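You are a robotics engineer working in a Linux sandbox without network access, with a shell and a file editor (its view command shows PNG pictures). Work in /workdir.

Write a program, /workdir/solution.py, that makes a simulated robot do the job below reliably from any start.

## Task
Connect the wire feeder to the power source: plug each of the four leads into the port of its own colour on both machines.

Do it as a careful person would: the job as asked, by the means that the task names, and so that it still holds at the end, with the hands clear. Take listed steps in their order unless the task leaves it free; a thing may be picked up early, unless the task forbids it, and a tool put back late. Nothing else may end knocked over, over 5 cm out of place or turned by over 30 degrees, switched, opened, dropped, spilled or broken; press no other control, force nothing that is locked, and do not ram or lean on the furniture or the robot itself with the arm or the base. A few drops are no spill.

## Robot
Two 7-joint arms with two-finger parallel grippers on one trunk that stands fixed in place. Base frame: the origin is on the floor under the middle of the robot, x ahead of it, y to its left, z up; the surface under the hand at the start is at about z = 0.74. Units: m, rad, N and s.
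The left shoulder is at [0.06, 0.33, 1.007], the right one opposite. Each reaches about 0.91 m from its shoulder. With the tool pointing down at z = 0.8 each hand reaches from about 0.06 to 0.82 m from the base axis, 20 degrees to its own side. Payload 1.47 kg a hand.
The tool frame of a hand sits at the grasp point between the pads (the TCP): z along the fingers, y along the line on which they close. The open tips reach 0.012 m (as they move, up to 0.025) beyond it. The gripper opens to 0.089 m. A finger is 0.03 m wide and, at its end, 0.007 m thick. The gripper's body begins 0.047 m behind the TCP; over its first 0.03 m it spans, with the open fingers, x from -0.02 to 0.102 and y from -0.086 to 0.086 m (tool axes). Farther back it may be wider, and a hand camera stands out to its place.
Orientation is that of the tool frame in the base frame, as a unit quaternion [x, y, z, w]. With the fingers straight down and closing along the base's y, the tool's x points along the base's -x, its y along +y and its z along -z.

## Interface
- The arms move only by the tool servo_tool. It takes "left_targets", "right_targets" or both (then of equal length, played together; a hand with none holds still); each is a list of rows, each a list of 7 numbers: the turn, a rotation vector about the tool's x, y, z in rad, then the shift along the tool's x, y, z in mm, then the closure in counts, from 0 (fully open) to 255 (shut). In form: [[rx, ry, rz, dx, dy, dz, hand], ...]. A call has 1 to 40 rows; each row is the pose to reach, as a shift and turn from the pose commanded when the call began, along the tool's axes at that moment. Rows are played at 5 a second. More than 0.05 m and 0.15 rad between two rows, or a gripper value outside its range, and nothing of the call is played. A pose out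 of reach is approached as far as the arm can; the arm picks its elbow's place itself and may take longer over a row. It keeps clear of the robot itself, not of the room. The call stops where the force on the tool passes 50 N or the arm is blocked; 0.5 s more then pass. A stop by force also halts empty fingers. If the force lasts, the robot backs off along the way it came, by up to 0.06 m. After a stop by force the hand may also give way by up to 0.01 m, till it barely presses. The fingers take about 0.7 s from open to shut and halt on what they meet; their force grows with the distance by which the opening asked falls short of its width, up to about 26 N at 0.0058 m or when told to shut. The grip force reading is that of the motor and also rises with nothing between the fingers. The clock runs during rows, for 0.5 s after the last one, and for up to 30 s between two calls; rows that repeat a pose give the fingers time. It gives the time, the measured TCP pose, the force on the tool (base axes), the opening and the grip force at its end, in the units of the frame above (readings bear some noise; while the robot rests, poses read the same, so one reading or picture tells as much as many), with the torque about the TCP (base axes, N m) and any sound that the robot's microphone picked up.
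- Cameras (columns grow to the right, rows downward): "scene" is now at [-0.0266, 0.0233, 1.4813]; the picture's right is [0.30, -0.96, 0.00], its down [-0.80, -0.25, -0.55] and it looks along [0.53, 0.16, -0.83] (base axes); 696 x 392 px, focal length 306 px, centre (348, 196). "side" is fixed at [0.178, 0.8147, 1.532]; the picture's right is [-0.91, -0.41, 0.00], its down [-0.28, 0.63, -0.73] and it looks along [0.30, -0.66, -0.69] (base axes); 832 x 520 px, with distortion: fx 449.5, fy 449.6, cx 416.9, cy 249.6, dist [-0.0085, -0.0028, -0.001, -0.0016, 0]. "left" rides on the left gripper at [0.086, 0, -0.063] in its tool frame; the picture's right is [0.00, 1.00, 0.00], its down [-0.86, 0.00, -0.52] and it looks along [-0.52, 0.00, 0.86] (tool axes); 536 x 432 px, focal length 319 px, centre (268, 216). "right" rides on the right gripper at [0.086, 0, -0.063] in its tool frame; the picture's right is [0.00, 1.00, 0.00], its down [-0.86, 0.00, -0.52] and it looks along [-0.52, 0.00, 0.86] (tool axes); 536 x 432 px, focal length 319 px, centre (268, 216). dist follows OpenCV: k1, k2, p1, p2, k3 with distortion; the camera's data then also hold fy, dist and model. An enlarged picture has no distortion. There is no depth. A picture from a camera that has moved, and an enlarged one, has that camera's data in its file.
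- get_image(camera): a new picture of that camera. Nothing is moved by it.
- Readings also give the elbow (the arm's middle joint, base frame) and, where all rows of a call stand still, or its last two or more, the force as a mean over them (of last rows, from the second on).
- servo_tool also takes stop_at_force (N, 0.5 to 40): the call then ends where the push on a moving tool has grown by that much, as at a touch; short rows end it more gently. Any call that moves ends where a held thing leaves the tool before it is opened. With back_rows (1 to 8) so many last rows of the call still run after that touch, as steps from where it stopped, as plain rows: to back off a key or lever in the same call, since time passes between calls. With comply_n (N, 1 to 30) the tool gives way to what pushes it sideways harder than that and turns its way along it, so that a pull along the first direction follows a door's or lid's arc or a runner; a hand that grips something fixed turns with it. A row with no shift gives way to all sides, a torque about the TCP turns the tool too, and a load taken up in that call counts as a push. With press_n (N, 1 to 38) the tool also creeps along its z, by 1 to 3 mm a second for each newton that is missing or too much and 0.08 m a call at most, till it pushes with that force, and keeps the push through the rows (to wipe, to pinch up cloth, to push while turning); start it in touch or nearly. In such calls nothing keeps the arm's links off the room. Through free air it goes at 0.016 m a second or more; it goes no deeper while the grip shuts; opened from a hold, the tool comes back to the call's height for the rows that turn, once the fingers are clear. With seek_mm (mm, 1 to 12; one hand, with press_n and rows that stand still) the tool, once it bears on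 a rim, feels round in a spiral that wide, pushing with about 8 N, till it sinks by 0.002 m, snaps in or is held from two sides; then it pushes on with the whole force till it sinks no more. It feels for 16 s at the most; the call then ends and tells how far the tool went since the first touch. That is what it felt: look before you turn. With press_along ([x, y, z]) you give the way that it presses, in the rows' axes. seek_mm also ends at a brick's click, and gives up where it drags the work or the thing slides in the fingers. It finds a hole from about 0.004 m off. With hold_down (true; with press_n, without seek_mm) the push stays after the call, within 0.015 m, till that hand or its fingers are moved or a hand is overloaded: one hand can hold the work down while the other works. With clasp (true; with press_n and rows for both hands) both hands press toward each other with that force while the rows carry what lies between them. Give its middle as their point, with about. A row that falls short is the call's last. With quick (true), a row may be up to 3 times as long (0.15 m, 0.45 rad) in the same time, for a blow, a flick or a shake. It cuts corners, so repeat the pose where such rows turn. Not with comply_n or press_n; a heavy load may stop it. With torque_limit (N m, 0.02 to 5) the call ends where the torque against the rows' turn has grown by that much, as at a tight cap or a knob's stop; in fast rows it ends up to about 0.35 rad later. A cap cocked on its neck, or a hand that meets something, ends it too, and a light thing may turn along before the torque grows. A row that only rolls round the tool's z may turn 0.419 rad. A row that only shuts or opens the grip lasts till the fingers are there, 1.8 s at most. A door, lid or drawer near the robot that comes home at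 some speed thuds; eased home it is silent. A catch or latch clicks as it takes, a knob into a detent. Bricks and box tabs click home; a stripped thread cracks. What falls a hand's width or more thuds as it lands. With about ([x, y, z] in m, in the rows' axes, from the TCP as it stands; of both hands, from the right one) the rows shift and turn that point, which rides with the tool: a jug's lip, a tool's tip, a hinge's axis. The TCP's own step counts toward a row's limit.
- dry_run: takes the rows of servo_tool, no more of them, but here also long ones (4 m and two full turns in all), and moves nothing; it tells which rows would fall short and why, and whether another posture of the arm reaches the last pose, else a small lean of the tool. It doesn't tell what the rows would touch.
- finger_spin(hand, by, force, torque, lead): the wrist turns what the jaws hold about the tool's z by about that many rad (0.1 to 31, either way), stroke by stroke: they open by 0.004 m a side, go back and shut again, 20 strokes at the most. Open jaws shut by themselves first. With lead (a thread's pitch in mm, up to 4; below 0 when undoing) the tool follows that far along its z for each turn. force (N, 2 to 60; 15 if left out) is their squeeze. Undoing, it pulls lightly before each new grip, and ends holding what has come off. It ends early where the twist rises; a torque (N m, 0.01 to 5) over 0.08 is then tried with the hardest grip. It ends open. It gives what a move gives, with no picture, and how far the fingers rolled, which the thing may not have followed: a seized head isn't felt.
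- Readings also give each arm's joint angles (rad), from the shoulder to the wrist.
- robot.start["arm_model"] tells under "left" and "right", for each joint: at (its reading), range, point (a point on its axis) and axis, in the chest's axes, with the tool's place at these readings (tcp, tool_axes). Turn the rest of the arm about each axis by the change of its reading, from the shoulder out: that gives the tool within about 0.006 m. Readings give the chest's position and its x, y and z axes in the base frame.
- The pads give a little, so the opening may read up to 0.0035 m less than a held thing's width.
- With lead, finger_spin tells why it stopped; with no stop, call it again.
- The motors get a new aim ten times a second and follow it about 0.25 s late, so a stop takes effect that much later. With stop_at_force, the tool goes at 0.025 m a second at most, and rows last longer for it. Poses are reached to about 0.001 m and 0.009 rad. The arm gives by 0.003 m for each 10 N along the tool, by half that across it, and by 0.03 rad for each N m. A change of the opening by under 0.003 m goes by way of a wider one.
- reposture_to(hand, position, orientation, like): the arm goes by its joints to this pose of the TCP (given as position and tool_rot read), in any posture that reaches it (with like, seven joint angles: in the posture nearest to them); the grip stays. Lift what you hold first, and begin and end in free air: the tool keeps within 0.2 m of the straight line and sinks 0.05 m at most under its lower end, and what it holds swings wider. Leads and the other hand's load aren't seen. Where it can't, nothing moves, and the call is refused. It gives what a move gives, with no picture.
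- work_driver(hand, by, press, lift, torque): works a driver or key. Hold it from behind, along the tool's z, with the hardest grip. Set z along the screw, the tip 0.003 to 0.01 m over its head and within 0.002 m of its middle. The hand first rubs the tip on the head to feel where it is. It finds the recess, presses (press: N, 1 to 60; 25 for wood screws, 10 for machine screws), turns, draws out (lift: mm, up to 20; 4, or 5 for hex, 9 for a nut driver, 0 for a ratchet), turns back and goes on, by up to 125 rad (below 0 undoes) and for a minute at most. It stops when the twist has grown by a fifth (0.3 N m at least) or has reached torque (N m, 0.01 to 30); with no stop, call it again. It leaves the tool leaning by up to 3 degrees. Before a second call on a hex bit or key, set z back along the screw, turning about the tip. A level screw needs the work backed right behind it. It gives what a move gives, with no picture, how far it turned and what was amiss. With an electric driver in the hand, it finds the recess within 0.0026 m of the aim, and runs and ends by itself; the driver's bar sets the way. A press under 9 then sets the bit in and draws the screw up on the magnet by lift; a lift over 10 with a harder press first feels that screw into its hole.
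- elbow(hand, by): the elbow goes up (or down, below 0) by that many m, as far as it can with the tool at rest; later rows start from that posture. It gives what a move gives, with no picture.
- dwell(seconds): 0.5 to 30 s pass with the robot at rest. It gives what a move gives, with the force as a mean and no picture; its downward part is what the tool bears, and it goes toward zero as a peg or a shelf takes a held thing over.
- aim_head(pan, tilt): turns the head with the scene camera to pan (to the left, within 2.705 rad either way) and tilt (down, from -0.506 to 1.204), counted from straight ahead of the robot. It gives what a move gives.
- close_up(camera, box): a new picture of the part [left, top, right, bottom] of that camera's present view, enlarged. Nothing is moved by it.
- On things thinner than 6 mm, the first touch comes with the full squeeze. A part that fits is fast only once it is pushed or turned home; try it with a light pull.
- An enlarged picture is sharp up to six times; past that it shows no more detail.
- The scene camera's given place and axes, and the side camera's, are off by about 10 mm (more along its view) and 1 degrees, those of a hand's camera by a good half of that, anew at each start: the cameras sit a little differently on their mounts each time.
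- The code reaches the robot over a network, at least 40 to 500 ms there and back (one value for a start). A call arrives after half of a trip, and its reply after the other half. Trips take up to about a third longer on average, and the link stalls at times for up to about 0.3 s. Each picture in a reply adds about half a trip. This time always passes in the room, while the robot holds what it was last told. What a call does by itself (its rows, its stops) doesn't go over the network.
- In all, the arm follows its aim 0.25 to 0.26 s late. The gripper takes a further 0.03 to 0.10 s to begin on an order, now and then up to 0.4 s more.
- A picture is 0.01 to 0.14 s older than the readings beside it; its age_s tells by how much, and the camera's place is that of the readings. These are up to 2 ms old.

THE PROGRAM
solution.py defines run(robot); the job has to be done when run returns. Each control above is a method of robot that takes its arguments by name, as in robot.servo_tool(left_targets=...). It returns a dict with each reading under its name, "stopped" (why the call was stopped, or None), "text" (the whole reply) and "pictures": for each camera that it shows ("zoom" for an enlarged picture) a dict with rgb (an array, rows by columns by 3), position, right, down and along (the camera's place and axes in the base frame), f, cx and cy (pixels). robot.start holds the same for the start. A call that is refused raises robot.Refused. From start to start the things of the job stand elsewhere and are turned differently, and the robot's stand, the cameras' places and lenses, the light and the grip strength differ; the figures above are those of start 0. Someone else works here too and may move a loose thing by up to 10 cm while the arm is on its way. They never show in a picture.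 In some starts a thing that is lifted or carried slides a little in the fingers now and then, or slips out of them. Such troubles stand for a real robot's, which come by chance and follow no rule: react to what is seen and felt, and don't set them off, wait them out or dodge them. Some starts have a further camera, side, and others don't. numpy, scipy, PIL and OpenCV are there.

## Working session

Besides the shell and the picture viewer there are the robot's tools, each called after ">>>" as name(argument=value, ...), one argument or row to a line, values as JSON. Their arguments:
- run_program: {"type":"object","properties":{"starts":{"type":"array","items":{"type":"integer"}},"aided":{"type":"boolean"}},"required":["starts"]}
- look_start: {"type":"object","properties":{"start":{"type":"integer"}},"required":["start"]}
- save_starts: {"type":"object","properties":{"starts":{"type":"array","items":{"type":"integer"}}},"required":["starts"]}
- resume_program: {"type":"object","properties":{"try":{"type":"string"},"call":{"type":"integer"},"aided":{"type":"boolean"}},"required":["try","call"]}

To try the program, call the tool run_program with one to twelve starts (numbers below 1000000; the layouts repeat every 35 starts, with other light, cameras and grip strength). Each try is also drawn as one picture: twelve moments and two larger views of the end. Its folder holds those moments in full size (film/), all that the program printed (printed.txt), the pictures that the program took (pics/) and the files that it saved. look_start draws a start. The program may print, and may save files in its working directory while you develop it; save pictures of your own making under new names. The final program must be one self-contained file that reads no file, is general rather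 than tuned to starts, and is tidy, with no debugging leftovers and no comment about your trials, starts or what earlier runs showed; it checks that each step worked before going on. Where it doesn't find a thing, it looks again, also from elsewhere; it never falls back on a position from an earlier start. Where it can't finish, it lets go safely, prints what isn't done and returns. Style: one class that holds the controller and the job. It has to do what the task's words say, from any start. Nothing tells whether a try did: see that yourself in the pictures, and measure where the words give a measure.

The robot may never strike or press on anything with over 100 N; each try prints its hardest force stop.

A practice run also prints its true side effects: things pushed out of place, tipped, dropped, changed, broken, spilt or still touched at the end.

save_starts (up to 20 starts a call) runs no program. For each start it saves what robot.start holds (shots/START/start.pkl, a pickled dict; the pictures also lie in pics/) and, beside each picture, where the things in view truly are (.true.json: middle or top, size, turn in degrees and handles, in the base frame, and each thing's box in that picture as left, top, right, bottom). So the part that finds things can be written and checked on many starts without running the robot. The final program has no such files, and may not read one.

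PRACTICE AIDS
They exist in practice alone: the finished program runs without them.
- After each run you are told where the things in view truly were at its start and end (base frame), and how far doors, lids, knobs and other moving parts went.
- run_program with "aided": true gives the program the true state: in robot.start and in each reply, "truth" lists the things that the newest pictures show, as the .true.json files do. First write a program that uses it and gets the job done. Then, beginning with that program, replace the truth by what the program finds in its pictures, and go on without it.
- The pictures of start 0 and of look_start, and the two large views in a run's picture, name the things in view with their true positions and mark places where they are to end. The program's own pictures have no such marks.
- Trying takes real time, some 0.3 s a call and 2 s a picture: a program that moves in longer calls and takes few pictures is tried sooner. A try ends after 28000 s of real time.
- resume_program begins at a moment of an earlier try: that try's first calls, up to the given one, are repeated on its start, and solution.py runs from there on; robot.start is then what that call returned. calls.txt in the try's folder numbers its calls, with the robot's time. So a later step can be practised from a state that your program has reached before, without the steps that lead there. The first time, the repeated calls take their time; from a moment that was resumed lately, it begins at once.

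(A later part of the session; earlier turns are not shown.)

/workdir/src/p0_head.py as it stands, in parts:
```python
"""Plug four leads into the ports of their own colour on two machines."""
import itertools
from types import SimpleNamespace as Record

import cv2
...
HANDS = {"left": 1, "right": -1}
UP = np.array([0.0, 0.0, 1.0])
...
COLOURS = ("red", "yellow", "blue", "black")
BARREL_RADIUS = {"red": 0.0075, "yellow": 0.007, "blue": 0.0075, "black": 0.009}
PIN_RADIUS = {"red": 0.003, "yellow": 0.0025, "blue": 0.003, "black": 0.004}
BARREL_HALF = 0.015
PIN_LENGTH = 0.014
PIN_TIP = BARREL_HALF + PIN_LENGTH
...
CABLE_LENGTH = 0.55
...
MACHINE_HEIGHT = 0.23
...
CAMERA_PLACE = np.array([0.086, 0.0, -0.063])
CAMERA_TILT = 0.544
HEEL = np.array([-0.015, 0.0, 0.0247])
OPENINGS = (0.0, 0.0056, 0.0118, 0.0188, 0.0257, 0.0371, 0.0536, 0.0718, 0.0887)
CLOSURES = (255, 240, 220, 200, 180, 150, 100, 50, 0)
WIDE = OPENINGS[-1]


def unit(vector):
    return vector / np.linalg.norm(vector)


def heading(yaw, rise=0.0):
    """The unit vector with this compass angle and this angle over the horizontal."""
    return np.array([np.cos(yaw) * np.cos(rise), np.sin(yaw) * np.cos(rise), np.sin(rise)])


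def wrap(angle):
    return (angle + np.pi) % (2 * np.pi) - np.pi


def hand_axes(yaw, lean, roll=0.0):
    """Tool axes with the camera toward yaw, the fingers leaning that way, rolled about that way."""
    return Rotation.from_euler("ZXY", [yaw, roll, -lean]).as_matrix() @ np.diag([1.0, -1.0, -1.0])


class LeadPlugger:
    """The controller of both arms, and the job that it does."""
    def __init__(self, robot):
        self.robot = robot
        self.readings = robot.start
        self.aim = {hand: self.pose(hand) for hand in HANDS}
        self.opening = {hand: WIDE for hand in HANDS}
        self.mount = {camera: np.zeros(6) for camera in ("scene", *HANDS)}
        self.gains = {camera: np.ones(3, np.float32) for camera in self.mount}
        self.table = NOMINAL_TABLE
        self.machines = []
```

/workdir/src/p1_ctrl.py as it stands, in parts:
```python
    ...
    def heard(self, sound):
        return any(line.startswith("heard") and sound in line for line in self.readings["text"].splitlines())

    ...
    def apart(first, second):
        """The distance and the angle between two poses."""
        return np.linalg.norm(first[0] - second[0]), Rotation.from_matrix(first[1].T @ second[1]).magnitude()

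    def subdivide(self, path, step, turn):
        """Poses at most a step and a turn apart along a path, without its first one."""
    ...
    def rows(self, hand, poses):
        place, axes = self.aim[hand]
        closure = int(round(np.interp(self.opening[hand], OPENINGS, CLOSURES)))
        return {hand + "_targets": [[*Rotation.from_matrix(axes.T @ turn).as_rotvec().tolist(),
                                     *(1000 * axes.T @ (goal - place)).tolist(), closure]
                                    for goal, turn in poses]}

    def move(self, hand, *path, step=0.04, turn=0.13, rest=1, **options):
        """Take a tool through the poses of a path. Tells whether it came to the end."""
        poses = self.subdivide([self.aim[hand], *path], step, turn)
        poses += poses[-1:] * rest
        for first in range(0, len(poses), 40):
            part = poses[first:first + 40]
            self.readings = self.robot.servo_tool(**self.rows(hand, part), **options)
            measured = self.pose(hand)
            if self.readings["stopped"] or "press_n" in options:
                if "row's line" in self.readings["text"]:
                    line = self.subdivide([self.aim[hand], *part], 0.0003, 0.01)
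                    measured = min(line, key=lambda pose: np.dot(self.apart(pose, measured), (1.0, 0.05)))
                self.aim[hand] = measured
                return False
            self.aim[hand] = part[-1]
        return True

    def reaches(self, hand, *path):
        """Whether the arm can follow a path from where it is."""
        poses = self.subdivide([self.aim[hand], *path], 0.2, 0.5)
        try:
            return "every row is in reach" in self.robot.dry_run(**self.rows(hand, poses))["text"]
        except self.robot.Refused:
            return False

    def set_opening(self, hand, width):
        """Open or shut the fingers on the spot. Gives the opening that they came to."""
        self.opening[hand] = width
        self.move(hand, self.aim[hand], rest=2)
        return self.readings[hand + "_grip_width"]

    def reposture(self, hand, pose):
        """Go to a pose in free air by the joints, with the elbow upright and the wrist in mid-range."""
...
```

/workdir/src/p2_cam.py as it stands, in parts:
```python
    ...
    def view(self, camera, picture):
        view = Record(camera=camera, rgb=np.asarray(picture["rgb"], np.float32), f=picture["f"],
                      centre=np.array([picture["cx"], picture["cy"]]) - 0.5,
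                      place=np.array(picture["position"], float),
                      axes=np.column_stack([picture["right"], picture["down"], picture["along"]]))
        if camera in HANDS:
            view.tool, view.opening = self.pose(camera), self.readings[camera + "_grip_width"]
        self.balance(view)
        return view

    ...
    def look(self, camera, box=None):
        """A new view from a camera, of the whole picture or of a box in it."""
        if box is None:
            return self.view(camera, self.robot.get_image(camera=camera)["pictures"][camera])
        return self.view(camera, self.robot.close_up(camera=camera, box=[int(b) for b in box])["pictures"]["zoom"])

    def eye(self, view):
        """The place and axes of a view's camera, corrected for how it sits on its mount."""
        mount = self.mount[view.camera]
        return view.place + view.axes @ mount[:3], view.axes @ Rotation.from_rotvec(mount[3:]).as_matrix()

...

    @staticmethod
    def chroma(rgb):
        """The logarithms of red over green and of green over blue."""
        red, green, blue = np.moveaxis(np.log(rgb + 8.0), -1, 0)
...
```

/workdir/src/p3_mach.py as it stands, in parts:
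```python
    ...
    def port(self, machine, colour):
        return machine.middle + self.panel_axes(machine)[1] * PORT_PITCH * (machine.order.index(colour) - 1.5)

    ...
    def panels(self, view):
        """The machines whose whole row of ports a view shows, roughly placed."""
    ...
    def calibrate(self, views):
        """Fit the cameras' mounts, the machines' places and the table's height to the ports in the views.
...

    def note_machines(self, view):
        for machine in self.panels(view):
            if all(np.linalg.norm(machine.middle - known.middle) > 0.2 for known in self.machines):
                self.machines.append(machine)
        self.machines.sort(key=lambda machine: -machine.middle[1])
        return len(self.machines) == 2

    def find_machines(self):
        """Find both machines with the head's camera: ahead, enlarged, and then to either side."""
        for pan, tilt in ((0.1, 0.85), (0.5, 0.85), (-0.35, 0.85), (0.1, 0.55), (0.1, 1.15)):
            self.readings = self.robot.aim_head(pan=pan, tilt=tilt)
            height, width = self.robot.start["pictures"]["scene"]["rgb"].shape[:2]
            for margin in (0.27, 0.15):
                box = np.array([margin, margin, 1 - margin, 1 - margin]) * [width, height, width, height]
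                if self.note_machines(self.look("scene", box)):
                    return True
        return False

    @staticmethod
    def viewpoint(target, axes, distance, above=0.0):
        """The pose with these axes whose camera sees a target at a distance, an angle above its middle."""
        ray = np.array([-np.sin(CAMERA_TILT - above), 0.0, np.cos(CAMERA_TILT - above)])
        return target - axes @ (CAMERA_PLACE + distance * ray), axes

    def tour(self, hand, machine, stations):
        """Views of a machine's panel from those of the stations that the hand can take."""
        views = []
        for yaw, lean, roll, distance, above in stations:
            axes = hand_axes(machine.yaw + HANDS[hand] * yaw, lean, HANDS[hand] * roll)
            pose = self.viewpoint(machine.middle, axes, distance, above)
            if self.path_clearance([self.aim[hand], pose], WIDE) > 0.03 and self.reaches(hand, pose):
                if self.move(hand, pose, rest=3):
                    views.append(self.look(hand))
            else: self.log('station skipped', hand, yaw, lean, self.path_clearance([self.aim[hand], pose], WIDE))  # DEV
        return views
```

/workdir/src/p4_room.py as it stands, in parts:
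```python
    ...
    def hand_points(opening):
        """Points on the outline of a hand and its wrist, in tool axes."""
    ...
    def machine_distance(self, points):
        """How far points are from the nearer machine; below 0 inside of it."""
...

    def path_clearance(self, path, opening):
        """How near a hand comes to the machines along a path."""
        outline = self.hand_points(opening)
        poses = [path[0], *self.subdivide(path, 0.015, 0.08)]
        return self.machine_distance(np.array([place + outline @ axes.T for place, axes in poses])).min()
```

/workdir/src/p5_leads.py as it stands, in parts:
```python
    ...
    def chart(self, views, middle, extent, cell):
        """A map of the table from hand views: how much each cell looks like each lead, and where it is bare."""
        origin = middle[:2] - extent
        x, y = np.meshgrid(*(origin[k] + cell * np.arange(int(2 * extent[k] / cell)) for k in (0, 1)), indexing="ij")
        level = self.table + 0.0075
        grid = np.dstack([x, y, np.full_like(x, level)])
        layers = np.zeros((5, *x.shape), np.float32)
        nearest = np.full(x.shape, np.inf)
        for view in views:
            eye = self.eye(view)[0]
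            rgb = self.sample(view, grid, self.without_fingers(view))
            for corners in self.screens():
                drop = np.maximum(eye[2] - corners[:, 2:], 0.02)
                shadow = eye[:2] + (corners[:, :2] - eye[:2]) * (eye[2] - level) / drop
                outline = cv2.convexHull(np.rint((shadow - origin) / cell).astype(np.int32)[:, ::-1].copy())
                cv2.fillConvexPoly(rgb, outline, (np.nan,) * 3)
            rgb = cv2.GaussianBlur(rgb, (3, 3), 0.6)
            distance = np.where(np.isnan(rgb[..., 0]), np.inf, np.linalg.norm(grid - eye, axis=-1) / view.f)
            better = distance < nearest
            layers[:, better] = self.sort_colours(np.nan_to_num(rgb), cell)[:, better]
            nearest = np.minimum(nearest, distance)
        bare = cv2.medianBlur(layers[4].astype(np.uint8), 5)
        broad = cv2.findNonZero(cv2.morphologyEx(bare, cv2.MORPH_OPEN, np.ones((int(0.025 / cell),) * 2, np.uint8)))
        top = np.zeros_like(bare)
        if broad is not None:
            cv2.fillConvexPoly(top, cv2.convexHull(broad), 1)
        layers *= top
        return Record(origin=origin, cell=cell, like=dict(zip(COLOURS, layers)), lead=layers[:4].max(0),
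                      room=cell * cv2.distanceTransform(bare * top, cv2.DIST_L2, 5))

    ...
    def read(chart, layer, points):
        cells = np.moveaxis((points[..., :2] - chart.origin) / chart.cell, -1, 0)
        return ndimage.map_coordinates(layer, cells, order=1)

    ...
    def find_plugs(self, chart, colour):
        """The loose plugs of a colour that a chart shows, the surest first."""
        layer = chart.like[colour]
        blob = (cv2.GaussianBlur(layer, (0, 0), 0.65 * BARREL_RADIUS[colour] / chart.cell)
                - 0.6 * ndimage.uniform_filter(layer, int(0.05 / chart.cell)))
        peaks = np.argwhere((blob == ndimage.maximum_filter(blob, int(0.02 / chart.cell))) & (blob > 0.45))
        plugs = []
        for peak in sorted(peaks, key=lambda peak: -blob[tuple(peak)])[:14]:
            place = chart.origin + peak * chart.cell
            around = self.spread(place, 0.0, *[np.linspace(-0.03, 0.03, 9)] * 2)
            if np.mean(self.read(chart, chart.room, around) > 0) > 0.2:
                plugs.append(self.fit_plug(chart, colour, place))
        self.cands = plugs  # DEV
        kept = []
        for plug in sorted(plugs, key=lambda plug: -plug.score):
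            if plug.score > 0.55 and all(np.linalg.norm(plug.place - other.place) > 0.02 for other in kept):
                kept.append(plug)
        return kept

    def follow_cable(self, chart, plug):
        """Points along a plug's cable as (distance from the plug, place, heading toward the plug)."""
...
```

View /workdir/my/t.png

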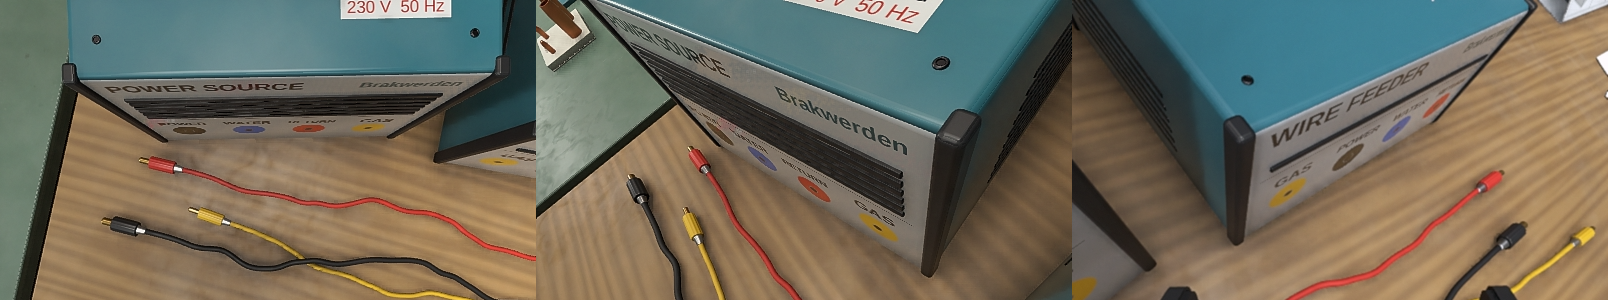

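```bash
cd /workdir; python3 - <<'E'
p='/workdir/src/p3_mach.py'; s=open(p).read()
a=s.index("    def note_machines(")
s=s[:a]+'''    def note_machines(self, view):
        """Take the rough places of the machines from a view. Tells whether both are known now."""
        for shown in self.panels(view):
            known = [machine for machine in self.machines if np.linalg.norm(machine.middle - shown.middle) < 0.15]
            if not known and len(self.machines) < 2:
                self.machines.append(shown)
            elif known and known[0].order == shown.order:
                known[0].middle, known[0].yaw = shown.middle, shown.yaw
        self.machines.sort(key=lambda machine: -machine.middle[1])
        return len(self.machines) == 2

    def find_machines(self):
        """Find both machines with the head's camera: first ahead, then farther round."""
        height, width = self.robot.start["pictures"]["scene"]["rgb"].shape[:2]
        for pan, tilt in ((0.1, 0.85), (0.5, 0.85), (-0.35, 0.85), (0.1, 0.55), (0.1, 1.15)):
            self.readings = self.robot.aim_head(pan=pan, tilt=tilt)
            for margin in (0.27, 0.15):
                box = np.array([margin, margin, 1 - margin, 1 - margin]) * [width, height, width, height]
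                if self.note_machines(self.look("scene", box)):
                    return True
        return False

    @staticmethod
    def viewpoint(target, axes, distance, above=0.0):
        """The pose with these axes whose camera sees a target at a distance, an angle above its middle."""
        ray = np.array([-np.sin(CAMERA_TILT - above), 0.0, np.cos(CAMERA_TILT - above)])
        return target - axes @ (CAMERA_PLACE + distance * ray), axes

    def tour(self, hand, machine):
        """Views of a machine's panel from several sides, as far as the hand gets there."""
        views = []
        for yaw, lean, roll, distance, above in STATIONS:
            axes = hand_axes(machine.yaw + HANDS[hand] * yaw, lean, HANDS[hand] * roll)
            pose = self.viewpoint(machine.middle, axes, distance, above)
            if self.path_clearance([self.aim[hand], pose], WIDE) > 0.04 and self.reaches(hand, pose):
                if self.move(hand, pose, rest=3):
                    views.append(self.look(hand))
                    self.note_machines(views[-1])
            else: self.log('station skipped', hand, yaw, lean, self.path_clearance([self.aim[hand], pose], WIDE))  # DEV
        self.withdraw(hand, self.park_pose(hand))
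        return views

    def measure_machines(self):
        """Find the machines, and calibrate both hand cameras on their ports. Tells whether that worked."""
        views = [self.view(hand, self.robot.start["pictures"][hand]) for hand in HANDS]
        for hand in HANDS:
            self.withdraw(hand, self.park_pose(hand))
        if not self.find_machines():
            return False
        for view in views:
            self.note_machines(view)
        unsure = list(HANDS)
        for machines in (self.machines[:], self.machines[::-1], self.machines[:]):
            for hand, machine in zip(HANDS, machines):
                if hand in unsure:
                    views += self.tour(hand, machine)
            spread = self.calibrate(views)
            unsure = [hand for hand in HANDS if spread[hand] > 0.0004]
            if not unsure:
                break
        return max(spread.values()) < 0.0015

'''
open(p,'w').write(s)
p='/workdir/src/p0_head.py'; s=open(p).read()
s=s.replace('''WIDE = OPENINGS[-1]
''','''WIDE = OPENINGS[-1]

# How a plug is taken: leans of the fingers toward the pin, the barrel's length that stays free in
# front of them, and the play between each open pad and the barrel.
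LEANS = (0.96, 0.85, 1.06)
FREE_NOSE = 0.0035
PLAY = 0.004
STAGE_GAP = 0.035

# Viewpoints for calibration: yaw, lean and roll of the hand, distance, and the panel's angle over the middle.
STATIONS = ((0.15, 0.7, 0.0, 0.38, 0.4), (0.6, 1.0, 0.15, 0.32, 0.35), (0.35, 1.25, -0.2, 0.26, 0.05),
            (0.0, 0.88, 0.0, 0.23, 0.4), (-0.55, 1.05, -0.2, 0.31, 0.2))
''')
s=s.replace('''        self.machines = []
''','''        self.machines = []
        self.setbacks = Counter()
''').replace("import itertools\n","import itertools\nfrom collections import Counter\n")
open(p,'w').write(s)
p='/workdir/src/p1_ctrl.py'; s=open(p).read()
s=s.replace('''            measured = self.pose(hand)
''','''            measured = self.pose(hand)
            self.trace(hand, part[-1], options)  # DEV
''')
s=s.replace('''            return "every row is in reach" in self.robot.dry_run(**self.rows(hand, poses))["text"]
''','''            text = self.robot.dry_run(**self.rows(hand, poses))["text"]
            if "every row is in reach" not in text: self.log('  dry', hand, len(poses), text[:260].replace('\\n', ' | '))  # DEV
            return "every row is in reach" in text
''')
s+='''    def settle(self, hand, pose):
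        """Take out what is left of the error with which the arm has come to a pose."""
        for _ in range(2):
            error = pose[0] - self.pose(hand)[0]
            if not 0.0006 < np.linalg.norm(error) < 0.006:
                break
            self.move(hand, (self.aim[hand][0] + error, pose[1]), step=0.001, stop_at_force=6)

    def shifted(self, hand, shift):
        return self.aim[hand][0] + shift, self.aim[hand][1]

    @staticmethod
    def park_pose(hand):
        return np.array([0.33, 0.46 * HANDS[hand], 1.14]), hand_axes(0.0, 0.26)

    def withdraw(self, hand, pose):
        """Raise an empty hand over the machines, open it, and bring it to a pose in an easy posture."""
        if self.aim[hand][0][2] < self.table + MACHINE_HEIGHT + 0.06:
            self.move(hand, self.shifted(hand, (self.table + MACHINE_HEIGHT + 0.08 - self.aim[hand][0][2]) * UP), rest=0)
        self.opening[hand] = WIDE
        if not self.reposture(hand, pose):
            self.log('reposture refused', hand, self.readings[hand + '_joint angles'])  # DEV
            self.move(hand, pose)
            self.reposture(hand, pose)
        self.move(hand, pose, rest=2)

'''
open(p,'w').write(s)
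p='/workdir/src/p5_leads.py'; s=open(p).read()
s=s.replace("lead=layers[:4].max(0),\n                      room=cell * cv2.distanceTransform(bare * top, cv2.DIST_L2, 5))","lead=layers[:4].max(0),\n                      bare=(bare * top).astype(np.float32))")
s=s.replace("np.mean(self.read(chart, chart.room, around) > 0) > 0.2","self.read(chart, chart.bare, around).mean() > 0.2")
s=s.replace("        layers *= top\n","        layers = top * ndimage.grey_closing(layers, (1, *[int(0.0035 / cell) | 1] * 2))\n")
open(p,'w').write(s)
E
rm src/p9_tmp.py
cat > src/p6_plan.py <<'E'
    # ------------------------------------------------------------------ planning

    @property
    def middle(self):
        return np.mean([machine.middle for machine in self.machines], axis=0)

    def survey_pose(self, hand, back=0.13, aside=0.28, height=0.44):
        axes = hand_axes(0.0, 0.26)
        eye = np.array([self.middle[0] - back, self.middle[1] + aside * HANDS[hand], self.table + height])
        return eye - axes @ CAMERA_PLACE, axes

    def survey(self, *viewpoint):
        """A chart of the table in front of the machines, from both hands held high."""
        for hand in HANDS:
            pose = self.survey_pose(hand, *viewpoint)
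            if max(self.apart(pose, self.aim[hand])) > 0.01:
                self.withdraw(hand, pose)
        views = [self.look(hand) for hand in HANDS]
        self.keep('survey', views)  # DEV
        return self.chart(views, self.middle - (0.15, 0.0, 0.0), np.array([0.36, 0.72]), 0.00125)

    def errands(self, chart):
        """Each loose plug in a chart with the machine that it goes to, in the order in which to take them."""
        errands = []
        for colour in COLOURS:
            waiting = [machine for machine in self.machines if colour not in machine.plugged]
            plugs = self.find_plugs(chart, colour)[:len(waiting)]
            pairings = [list(zip(plugs, machines)) for machines in itertools.permutations(waiting)]
            errands += min(pairings, key=lambda pairs: sum(
                np.sum((plug.place - self.port(machine, colour)) ** 2) for plug, machine in pairs))

        def rank(errand):
            plug, machine = errand
            begun = any(plug.colour in each.plugged for each in self.machines)
            crowded = self.plug_grasp(chart, plug, LEANS[0]).clutter > 0
            return (self.machine_distance(plug.place) - 0.15 * begun + 0.1 * crowded + 0.3 * max(0.7 - plug.score, 0)
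                    + 0.05 * self.setbacks[plug.colour, id(machine)])

        return sorted(errands, key=rank)

    def grasp(self, chart, spot, radius, yaw, lean, roll=0.0):
        """A grasp of a round thing on the table, with the fingertips' lowest corner beside a spot on it.

        Its clutter is the area, in square mm, of the leads that lie where the fingers would come down.
        """
        axes, opening = hand_axes(yaw, lean, roll), 2 * (radius + PLAY)
        tips = np.array([(x, y * (opening / 2 + 0.007), HEEL[2]) for x in (HEEL[0], -HEEL[0]) for y in (1, -1)])
        place = np.append(spot[:2], 0.0) - axes @ (HEEL * (np.clip(lean / 0.5, -1, 1), 0, 1))
        place[2] = self.table + 0.001 - (tips @ axes[2]).min()
        along = np.arange(-0.017, 0.011 if lean > 0.6 else 0.02, 0.001)
        across = np.arange(radius + 0.003, radius + PLAY + 0.0095, 0.001)
        flanks = self.read(chart, chart.lead, self.spread(spot, yaw, along, np.concatenate([across, -across])))
        return Record(pose=(place, axes), opening=opening, radius=radius, yaw=yaw, lean=lean,
                      hover=(place + 0.045 * UP - 0.03 * np.sin(lean) * heading(yaw), axes),
                      clutter=max(np.sum(flanks > 0.6) - 12, 0))

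    def plug_grasp(self, chart, plug, lean):
        """The leaning grasp that leaves a plug's nose free, and how the plug then sits in the hand."""
        heel = plug.place + heading(plug.yaw) * (BARREL_HALF - FREE_NOSE + 2 * HEEL[0] * np.cos(lean))
        grasp = self.grasp(chart, heel, BARREL_RADIUS[plug.colour], plug.yaw, lean)
        grasp.held = Record(colour=plug.colour, lean=lean,
                            tip=grasp.pose[1].T @ (plug.place + PIN_TIP * heading(plug.yaw) - grasp.pose[0]))
        return grasp

    def port_pose(self, machine, held, gap, lift=0.0):
        """The tool's pose that has the tip of the held plug's pin a gap in front of its port."""
        axes = hand_axes(machine.yaw, held.lean)
        return self.port(machine, held.colour) - gap * heading(machine.yaw) + lift * UP - axes @ held.tip, axes

    def approach_path(self, hand, hover):
        """From high up to a pose, turning on the way and coming down on it from above."""
        return [(np.append(hover[0][:2], max(hover[0][2], self.table + height)), hover[1])
                for height in (next((height for height in (0.12, 0.2) if self.path_clearance(
                    [self.aim[hand], (np.append(hover[0][:2], self.table + height), hover[1])], WIDE) > 0.02), 0.31), 0.0)]

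    def carry_path(self, start, machine, held):
        """From the table to before a port, clear of the machines and over the plugs in them; else None."""
        lifted = (start[0] + 0.06 * UP, start[1])
        stage = self.port_pose(machine, held, STAGE_GAP, 0.025)
        halfway = self.subdivide([lifted, stage], 0.501 * self.apart(lifted, stage)[0], np.pi)[0]
        for detour in (0.0, 0.04, 0.08, 0.13, 0.18):
            path = [lifted, (halfway[0] + 0.01 * UP - detour * heading(machine.yaw), halfway[1]), stage]
            if self.path_clearance(path, 0.018, held.tip) > 0.012:
                return path
        return None

    def hands_for(self, places):
        """The hands in the order in which to try them, each after the other one has made room for it."""
        side = np.mean([place[1] for place in places]) - self.middle[1] / 2
        for hand, other in sorted(itertools.permutations(HANDS), key=lambda pair: -HANDS[pair[0]] * side):
            if min(HANDS[hand] * (place[1] - self.aim[other][0][1]) for place in places) < 0.27:
                self.withdraw(other, self.park_pose(other))
            yield hand

    def plug_plans(self, chart, plug, machine, margin=0.012):
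        """Grasps from which a plug can go straight to its port, each with the poses that follow."""
        for lean in LEANS:
            grasp = self.plug_grasp(chart, plug, lean)
            if self.path_clearance([grasp.hover, grasp.pose], grasp.opening) > margin:
                path = self.carry_path(grasp.pose, machine, grasp.held)
                if path is not None:
                    yield grasp, [grasp.pose, *path, self.port_pose(machine, grasp.held, -PIN_LENGTH)]

    def shift_grasps(self, chart, plug):
        """Steep grasps of a plug or of its cable that keep clear of the machines, the best first."""
        spots = [(0.0, plug.place, plug.yaw, BARREL_RADIUS[plug.colour])]
        spots += [(*point, CABLE_RADIUS[plug.colour]) for point in self.follow_cable(chart, plug)[1:]]
        grasps = []
        for (length, spot, yaw, radius), turn, lean, roll in itertools.product(
                spots, (0.0, np.pi), (0.0, 0.3, -0.3), (0.0, 0.2, -0.2)):
            if abs(wrap(yaw + turn)) < 2.2:
                grasp = self.grasp(chart, spot, radius, wrap(yaw + turn), lean, roll)
                grasp.spot = spot
                grasp.cost = (length + 0.04 * (length > 0) + 0.005 * grasp.clutter + 0.05 * abs(lean)
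                              + 0.5 * abs(roll) + 0.01 * abs(grasp.yaw))
                grasps.append(grasp)
        return (grasp for grasp in sorted(grasps, key=lambda grasp: grasp.cost)
                if self.path_clearance([grasp.hover, grasp.pose], grasp.opening) > 0.008)

    def resting_places(self, chart, plug, machine):
        """Places on bare table from where a plug could go straight to its port, the nearest first."""
        own = ndimage.maximum_filter(chart.like[plug.colour], int(0.012 / chart.cell)) > 0.5
        others = np.max([layer for colour, layer in chart.like.items() if colour != plug.colour], axis=0) > 0.7
        room = chart.cell * ndimage.distance_transform_edt((chart.bare > 0) | (own & ~others))
        anchors = [self.port(each, plug.colour) - 0.06 * heading(each.yaw)
                   for each in self.machines if plug.colour in each.plugged]
        cable = self.follow_cable(chart, plug)
        root = cable[-1][1] if len(cable) > 10 else (plug.place - 0.2 * heading(plug.yaw))[:2]
        steps = np.arange(-0.3, 0.301, 0.015)
        places = self.spread(plug.place, 0.0, steps, steps).reshape(-1, 2)
        travel = np.linalg.norm(places - plug.place[:2], axis=1)
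        choices = []
        for yaw in np.arange(-1.75, 1.76, 0.25):
            way = heading(yaw)[:2]
            space = np.min([self.read(chart, room, places + along * way) for along in (-0.02, 0.0, 0.02)], axis=0)
            fits = (space > 0.02) & (travel > 0.03) & (places[:, 0] > 0.28)
            for anchor in anchors:
                fits &= np.linalg.norm(places - 0.04 * way - anchor[:2], axis=1) < CABLE_LENGTH - 0.08
            bend = np.abs(wrap(np.arctan2(*(places - root).T[::-1]) - yaw))
            cost = (travel + 0.07 * bend + 0.02 * abs(wrap(yaw - plug.yaw)) + 0.02 * abs(yaw)
                    + 4 * np.maximum(0.04 - space, 0) + 0.3 * np.linalg.norm(places - machine.middle[:2], axis=1))
            choices += [(cost[k], places[k], yaw) for k in np.flatnonzero(fits)]
        offered = []
        for _, place, yaw in sorted(choices, key=lambda choice: choice[0]):
            rest = Record(colour=plug.colour, place=np.append(place, plug.place[2]), yaw=yaw)
            if (self.machine_distance(rest.place) > 0.08 and all(np.linalg.norm(place - old) > 0.04 for old in offered)
                    and any(self.plug_plans(chart, rest, machine, 0.04))):
                offered.append(place)
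                yield rest

E
cat > src/p7_act.py <<'E'
    # ------------------------------------------------------------------ handling

    def holding(self, hand, radius):
        return max(2 * radius - 0.0045, 0.0015) < self.readings[hand + "_grip_width"] < 2 * radius + 0.003

    def come_over(self, hand, grasp):
        """Bring a hand over a grasp, and chart what lies under it; None if it didn't get there."""
        self.opening[hand] = grasp.opening
        near = self.apart(self.aim[hand], grasp.hover)[0] < 0.12
        if not self.move(hand, *([grasp.hover] if near else self.approach_path(hand, grasp.hover)), rest=3):
            return None
        views = [self.look(hand)]
        self.keep('hover', views)  # DEV
        return self.chart(views, grasp.pose[0], np.array([0.15, 0.15]), 0.0006)

    def close_on(self, hand, grasp):
        """Lower the open fingers round a thing and shut them. Tells whether they hold it."""
        place, axes = grasp.pose
        self.move(hand, (place + 0.02 * UP, axes), step=0.015, rest=0)
        if self.move(hand, (place + 0.006 * UP, axes), grasp.pose, step=0.002, stop_at_force=5):
            self.settle(hand, grasp.pose)
        else:
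            self.move(hand, self.shifted(hand, 0.001 * UP))
        if self.pose(hand)[0][2] - place[2] > 0.012:
            return False
        self.set_opening(hand, 0.0)
        return self.holding(hand, grasp.radius)

    def let_go(self, hand, opening, shift):
        self.set_opening(hand, opening)
        self.move(hand, self.shifted(hand, shift), step=0.012, rest=0)

    def put_down(self, hand, pose, opening):
        """Lay what a hand holds on the table, with the tool at this pose, and leave it there."""
        self.move(hand, (pose[0] + 0.05 * UP, pose[1]), (pose[0] + 0.02 * UP, pose[1]), step=0.02, turn=0.1, rest=0)
        self.move(hand, self.shifted(hand, (pose[0][2] + 0.001 - self.aim[hand][0][2]) * UP), step=0.003, stop_at_force=4)
        self.let_go(hand, opening, 0.04 * UP)

    def pick_plug(self, hand, plug, machine, grasp):
        """Look at a plug from close by, following it if it has moved, and take it. Gives the grasp, or None."""
        for _ in range(3):
            chart = self.come_over(hand, grasp)
            shown = self.find_plugs(chart, plug.colour) if chart else []
            if not shown:
                self.log('not seen from hover')  # DEV
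                return None
            plug = min(shown, key=lambda each: np.linalg.norm(each.place - plug.place))
            planned, grasp = grasp, self.plug_grasp(chart, plug, grasp.lean)
            self.log('hover', plug.colour, plug.place, plug.yaw, plug.parts, 'clutter', grasp.clutter, 'moved', *self.apart(planned.pose, grasp.pose))  # DEV
            if self.path_clearance([self.aim[hand], grasp.hover, grasp.pose], grasp.opening) < 0.006:
                return None
            distance, angle = self.apart(planned.pose, grasp.pose)
            if distance < 0.015 and angle < 0.25:
                if grasp.clutter > 25 + 40 * self.setbacks[plug.colour, id(machine)]:
                    return None
                if self.close_on(hand, grasp):
                    place, axes = self.pose(hand)
                    grasp.held.tip = axes.T @ (plug.place + PIN_TIP * heading(plug.yaw) - place) * (1, 0, 1)
                    return grasp
                self.let_go(hand, max(grasp.opening, self.readings[hand + "_grip_width"] + 0.006), 0.04 * UP)
                return None
            if angle > 1.0 or not self.reaches(hand, grasp.hover, grasp.pose):
                return None
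        return None

    def measure_hold(self, hand, held):
        self.inhand(hand, held)  # DEV
        return self.holding(hand, BARREL_RADIUS[held.colour])

    def depth(self, hand, machine, held):
        """How far the tip of the held plug's pin is behind the panel."""
        place, axes = self.pose(hand)
        return (place + axes @ held.tip - machine.middle) @ heading(machine.yaw)

    def push_home(self, hand, machine, force, seek):
        """Feel for the hole and push. Tells whether the plug was heard to snap in."""
        inward = self.aim[hand][1].T @ heading(machine.yaw)
        self.move(hand, self.aim[hand], rest=4, press_n=force, seek_mm=seek, press_along=inward.tolist())
        return self.heard("snap") or self.heard("click")

    def resists_pull(self, hand, machine):
        """Try a plug with a light pull."""
        inward, seated = heading(machine.yaw), self.pose(hand)
        self.move(hand, self.shifted(hand, -0.0035 * inward), step=0.0007, rest=2, stop_at_force=9)
        pull, came = self.force(hand) @ inward, (seated[0] - self.pose(hand)[0]) @ inward
        self.log('pull', pull, 'came', came)  # DEV
        firm = came < 0.002 and (pull > 2.0 or bool(self.readings["stopped"]))
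        self.move(hand, (seated[0], self.aim[hand][1]), step=0.002, rest=0)
        return firm

    def insert(self, hand, machine, held):
        """From before the port, push the held plug home. Tells whether it is fast."""
        for force, seek in ((20, 4), (26, 7), (32, 10)):
            if not self.measure_hold(hand, held):
                return False
            near = self.port_pose(machine, held, 0.004)
            self.move(hand, self.port_pose(machine, held, 0.012), near, step=0.008, stop_at_force=8)
            self.settle(hand, near)
            self.inhand(hand, held)  # DEV
            self.move(hand, self.shifted(hand, 0.018 * heading(machine.yaw)), step=0.0015, stop_at_force=4)
            snapped = self.heard("snap")
            self.log('touch depth', self.depth(hand, machine, held))  # DEV
            snapped |= self.push_home(hand, machine, force, seek)
            self.log('pushed depth', self.depth(hand, machine, held), snapped)  # DEV
            if not self.holding(hand, BARREL_RADIUS[held.colour]):
                return snapped
            if (snapped or self.depth(hand, machine, held) > 0.008) and self.resists_pull(hand, machine):
                return True
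            self.move(hand, self.shifted(hand, -(self.depth(hand, machine, held) + 0.02) * heading(machine.yaw)),
                      step=0.004, stop_at_force=15)
        return False

    def deliver(self, hand, plug, machine, grasp):
        """Take a plug from the table to its port. Tells whether it is fast in it."""
        grasp = self.pick_plug(hand, plug, machine, grasp)
        if grasp is None:
            return False
        self.inhand(hand, grasp.held)  # DEV
        path = self.carry_path(self.aim[hand], machine, grasp.held)
        if path and self.move(hand, *path, step=0.02, turn=0.1, rest=2) and self.insert(hand, machine, grasp.held):
            self.let_go(hand, grasp.opening + 0.004, 0.045 * UP - 0.025 * heading(machine.yaw))
            return True
        if self.readings[hand + "_grip_width"] > 0.002:
            if path and self.apart(self.aim[hand], path[-1])[0] < 0.06:
                self.move(hand, *path[::-1], step=0.02, turn=0.1, rest=0)
            self.put_down(hand, grasp.pose, grasp.opening)
        else:
            self.let_go(hand, grasp.opening, 0.04 * UP - 0.02 * heading(machine.yaw))
        return False

    def plug_in(self, chart, plug, machine):
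        """Plug in a loose plug if a hand can take it as it lies. Tells whether that was tried."""
        plans = [plan for plan in self.plug_plans(chart, plug, machine) if not plan[0].clutter]
        self.log('plans', len(plans), 'clutter', self.plug_grasp(chart, plug, LEANS[0]).clutter)  # DEV
        for hand in self.hands_for([plug.place, self.port(machine, plug.colour)]) if plans else ():
            for grasp, path in plans:
                if self.reaches(hand, *self.approach_path(hand, grasp.hover), *path):
                    self.log('deliver', hand, 'lean', grasp.lean)  # DEV
                    if self.deliver(hand, plug, machine, grasp):
                        machine.plugged.add(plug.colour)
                    return True
        return False

    def lay_out(self, chart, plug, machine):
        """Move a plug that lies badly to a better place, by itself or by its cable. Tells whether that was tried."""
        rests = list(itertools.islice(self.resting_places(chart, plug, machine), 4))
        grasps = list(itertools.islice(self.shift_grasps(chart, plug), 40))
        for hand in self.hands_for([plug.place, *(rest.place for rest in rests[:1])]):
            for grasp, rest in itertools.product(grasps[::4], rests):
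                swing = Rotation.from_euler("z", wrap(rest.yaw - plug.yaw)).as_matrix()
                goal = (rest.place + swing @ (grasp.pose[0] - plug.place), swing @ grasp.pose[1])
                path = [grasp.pose, (grasp.pose[0] + 0.04 * UP, grasp.pose[1]), (goal[0] + 0.05 * UP, goal[1]), goal]
                if (self.path_clearance(path, grasp.opening) > 0.006
                        and self.reaches(hand, *self.approach_path(hand, grasp.hover), *path)):
                    self.log('lay out', hand, 'spot', grasp.spot, 'r', grasp.radius, 'lean', grasp.lean, 'cost', grasp.cost, 'clutter', grasp.clutter, 'to', rest.place, rest.yaw)  # DEV
                    self.opening[hand] = grasp.opening
                    if self.move(hand, *self.approach_path(hand, grasp.hover)):
                        if self.close_on(hand, grasp) and self.move(hand, path[1], step=0.015, rest=0):
                            self.put_down(hand, goal, grasp.opening)
                        else:
                            self.let_go(hand, max(grasp.opening, self.readings[hand + "_grip_width"] + 0.006), 0.04 * UP)
                    return True
        return False

E
cat > src/p8_job.py <<'E'
    # ----------------------------------------------------------------------- job

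    def open_ports(self):
        return [(machine, colour) for machine in self.machines for colour in COLOURS if colour not in machine.plugged]

    def advance(self):
        """Look over the table, from elsewhere if need be, and deal with one plug. Tells whether there was one."""
        for viewpoint in SURVEYS:
            chart = self.survey(*viewpoint)
            errands = self.errands(chart)
            self.log('errands', *[f"{p.colour}({p.place[0]:.3f},{p.place[1]:.3f},{np.degrees(p.yaw):.0f},{p.score:.2f})" for p, m in errands])  # DEV
            for plug, machine in errands:
                key = plug.colour, id(machine)
                ways = (self.plug_in, self.lay_out)
                if any(way(chart, plug, machine) for way in (ways[::-1] if self.setbacks[key] % 4 == 3 else ways)):
                    self.setbacks[key] += plug.colour not in machine.plugged
                    self.log('=== ', plug.colour, 'IN' if plug.colour in machine.plugged else 'not in')  # DEV
                    return True
        return False

    def run(self):
        if not self.measure_machines():
            print("Not done: the two machines and their ports could not be located; no lead is plugged in.")
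            return
        for _ in range(20):
            if not self.open_ports() or not self.advance():
                break
        for hand in HANDS:
            self.withdraw(hand, self.park_pose(hand))
        self.finish()  # DEV

E
cat > src/p9_dev.py <<'E'
    # DEVBEGIN
    count = 0
    truth = []

    def log(self, *a):
        with open('log.txt', 'a') as f:
            print(f"[{self.readings['clock']}]", *[np.round(x, 4).tolist() if isinstance(x, (np.ndarray, float, np.floating)) else x for x in a], file=f)

    def trace(self, hand, goal, options):
        r = self.readings
        extra = [l[:110] for l in r['text'].split('\n') if not l.startswith(('left_', 'right_', 'chest', 'head pan', 'clock', 'left j', 'right j'))]
        d, a = self.apart(goal, self.pose(hand))
        self.log('   .', hand[0], r[hand + '_position'], f'err {1000 * d:.1f} {a:.3f} F', r[hand + '_contact_force'], 'w', r[hand + '_grip_width'], 'q', np.round(r[hand + '_joint angles'], 1), *extra)

    def keep(self, name, views, **more):
        import pickle, copy
        self.count += 1
        small = []
        for v in views:
            v = copy.copy(v); v.gains = self.gains[v.camera]
            v.rgb = cv2.imencode('.png', np.rint(v.rgb / v.gains).clip(0, 255).astype(np.uint8))[1]; small.append(v)
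        pickle.dump(dict(views=small, machines=self.machines, mount=self.mount, table=self.table, truth=self.truth, clock=self.readings['clock'], **more), open(f'k{self.count:03d}_{name}.pkl', 'wb'))
        self.log('kept', self.count, name)

    def inhand(self, hand, held):
        v = self.look(hand, [178, 205, 358, 350])
        place, axes = self.pose(hand)
        self.keep('inhand', [v], held=held)
        T = [t for t in self.truth if t['name'] == held.colour + ' plug']
        if T:
            t = min(T, key=lambda t: np.linalg.norm(t['centre'] - place))
            way = axes @ np.array([np.cos(held.lean), 0, np.sin(held.lean)])
            e = np.array(t['centre']) - (place + axes @ held.tip - 0.027 * way)
            self.log('INHAND true-assumed mm: along %.1f across %.1f up %.1f' % (1000 * e @ way, 1000 * e @ axes[:, 1], 1000 * e[2]), 'tilt', t['tilt'], 'yaw', t['yaw'], 'assumed rise %.1f' % np.degrees(np.arcsin(way[2])))

    def finish(self):
        self.readings = self.robot.aim_head(pan=0.1, tilt=0.88)
        self.look('scene', [230, 130, 466, 263])
        print('open', [c for m, c in self.open_ports()], 'setbacks', {k[0]: v for k, v in self.setbacks.items() if v})
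        print('ports', [(c, np.round(self.port(m, c) - 0.0125 * heading(m.yaw), 3).tolist()) for c in COLOURS for m in self.machines], file=open('log.txt', 'a'))
    # DEVEND


def run(robot):
    LeadPlugger(robot).run()
E
python3 - <<'E'
p='/workdir/src/p0_head.py'; s=open(p).read()
s=s.replace('BARREL_HALF = 0.015\n','CABLE_RADIUS = {"red": 0.004, "yellow": 0.003, "blue": 0.004, "black": 0.0045}\nBARREL_HALF = 0.015\n')
s=s.replace('''(-0.55, 1.05, -0.2, 0.31, 0.2))
''','''(-0.55, 1.05, -0.2, 0.31, 0.2))

# Viewpoints over the table: the cameras' distance from the panels, from the middle, and their height.
SURVEYS = ((0.13, 0.28, 0.44), (0.2, 0.2, 0.42), (0.05, 0.38, 0.46), (0.17, 0.42, 0.5))
''')
open(p,'w').write(s)
p='/workdir/src/p4_room.py'; s=open(p).read()
s=s.replace('''path, opening):
        """How near a hand comes to the machines along a path."""
        outline = self.hand_points(opening)''','''path, opening, *load):
        """How near a hand, with the points of its load, comes to the machines along a path."""
        outline = np.vstack([self.hand_points(opening), *load])''')
s=s.replace("    @staticmethod\n    def hand_points","    @staticmethod\n    @functools.lru_cache\n    def hand_points")
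open(p,'w').write(s)
p='/workdir/src/p2_cam.py'; s=open(p).read()
a=s.index("        if box is None:"); b=s.index("    def eye(")
s=s[:a]+'''        if box is None:
            reply = self.robot.get_image(camera=camera)
        else:
            reply = self.robot.close_up(camera=camera, box=[int(edge) for edge in box])
        self.truth = reply.get('truth', [])  # DEV
        return self.view(camera, reply["pictures"][camera if box is None else "zoom"])

'''+s[b:]
open(p,'w').write(s)
E
sed -i 's/^import itertools/import functools\nimport itertools/' src/p0_head.py; ./build.sh
```

```text
(no output)
```

>>> run_program(
  starts=[7],
  aided=true,
)

```text
start 7: the program crashed; ended at 58 s after 44 calls; force stops 0; side effects: none; picture: runs/007_start7/film.png
truly, at the start (base frame, m): blue water hose middle [0.345, -0.053, 0.744]; blue plug middle [0.363, 0.249, 0.747], turned -3.0 degrees; blue plug middle [0.328, -0.354, 0.747], turned 177.0 degrees; yellow gas hose middle [0.402, -0.058, 0.743]; yellow plug middle [0.417, 0.243, 0.747], turned -3.0 degrees; yellow plug middle [0.385, -0.36, 0.747], turned 177.0 degrees; black power cable middle [0.456, 0.04, 0.744]; black plug middle [0.462, 0.342, 0.749], turned -2.0 degrees; black plug middle [0.445, -0.261, 0.749], turned 178.0 degrees; red return hose middle [0.531, 0.12, 0.744]; red plug middle [0.549, 0.421, 0.747], turned -4.0 degrees; red plug middle [0.508, -0.181, 0.747], turned 176.0 degrees
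truly, at the end (base frame, m): blue water hose middle [0.345, -0.053, 0.744]; blue plug middle [0.363, 0.249, 0.747], turned -3.0 degrees; blue plug middle [0.328, -0.354, 0.747], turned 177.0 degrees; yellow gas hose middle [0.402, -0.058, 0.743]; yellow plug middle [0.417, 0.243, 0.747], turned -3.0 degrees; yellow plug middle [0.385, -0.36, 0.747], turned 177.0 degrees; black power cable middle [0.456, 0.04, 0.744]; black plug middle [0.462, 0.342, 0.749], turned -2.0 degrees; black plug middle [0.445, -0.261, 0.749], turned 178.0 degrees; red return hose middle [0.531, 0.12, 0.744]; red plug middle [0.549, 0.421, 0.747], turned -4.0 degrees; red plug middle [0.508, -0.181, 0.747], turned 176.0 degrees; power source middle [0.704, 0.195, 0.855], turned -93.0 degrees
Traceback (most recent call last):
  File "solution.py", line 1056, in run
    LeadPlugger(robot).run()
    ~~~~~~~~~~~~~~~~~~~~~~^^
  File "solution.py", line 1006, in run
    if not self.open_ports() or not self.advance():
                                    ~~~~~~~~~~~~^^
  File "solution.py", line 995, in advance
    if any(way(chart, plug, machine) for way in (ways[::-1] if self.setbacks[key] % 4 == 3 else ways)):
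       ~~~^^^^^^^^^^^^^^^^^^^^^^^^^^^^^^^^^^^^^^^^^^^^^^^^^^^^^^^^^^^^^^^^^^^^^^^^^^^^^^^^^^^^^^^^^^^^
  File "solution.py", line 995, in <genexpr>
    if any(way(chart, plug, machine) for way in (ways[::-1] if self.setbacks[key] % 4 == 3 else ways)):
           ~~~^^^^^^^^^^^^^^^^^^^^^^
  File "solution.py", line 962, in lay_out
    rests = list(itertools.islice(self.resting_places(chart, plug, machine), 4))
  File "solution.py", line 805, in resting_places
    bend = np.abs(wrap(np.arctan2(*(places - root).T[::-1]) - yaw))
                                    ~~~~~~~^~~~~~
ValueError: operands could not be broadcast together with shapes (1681,2) (3,)
```

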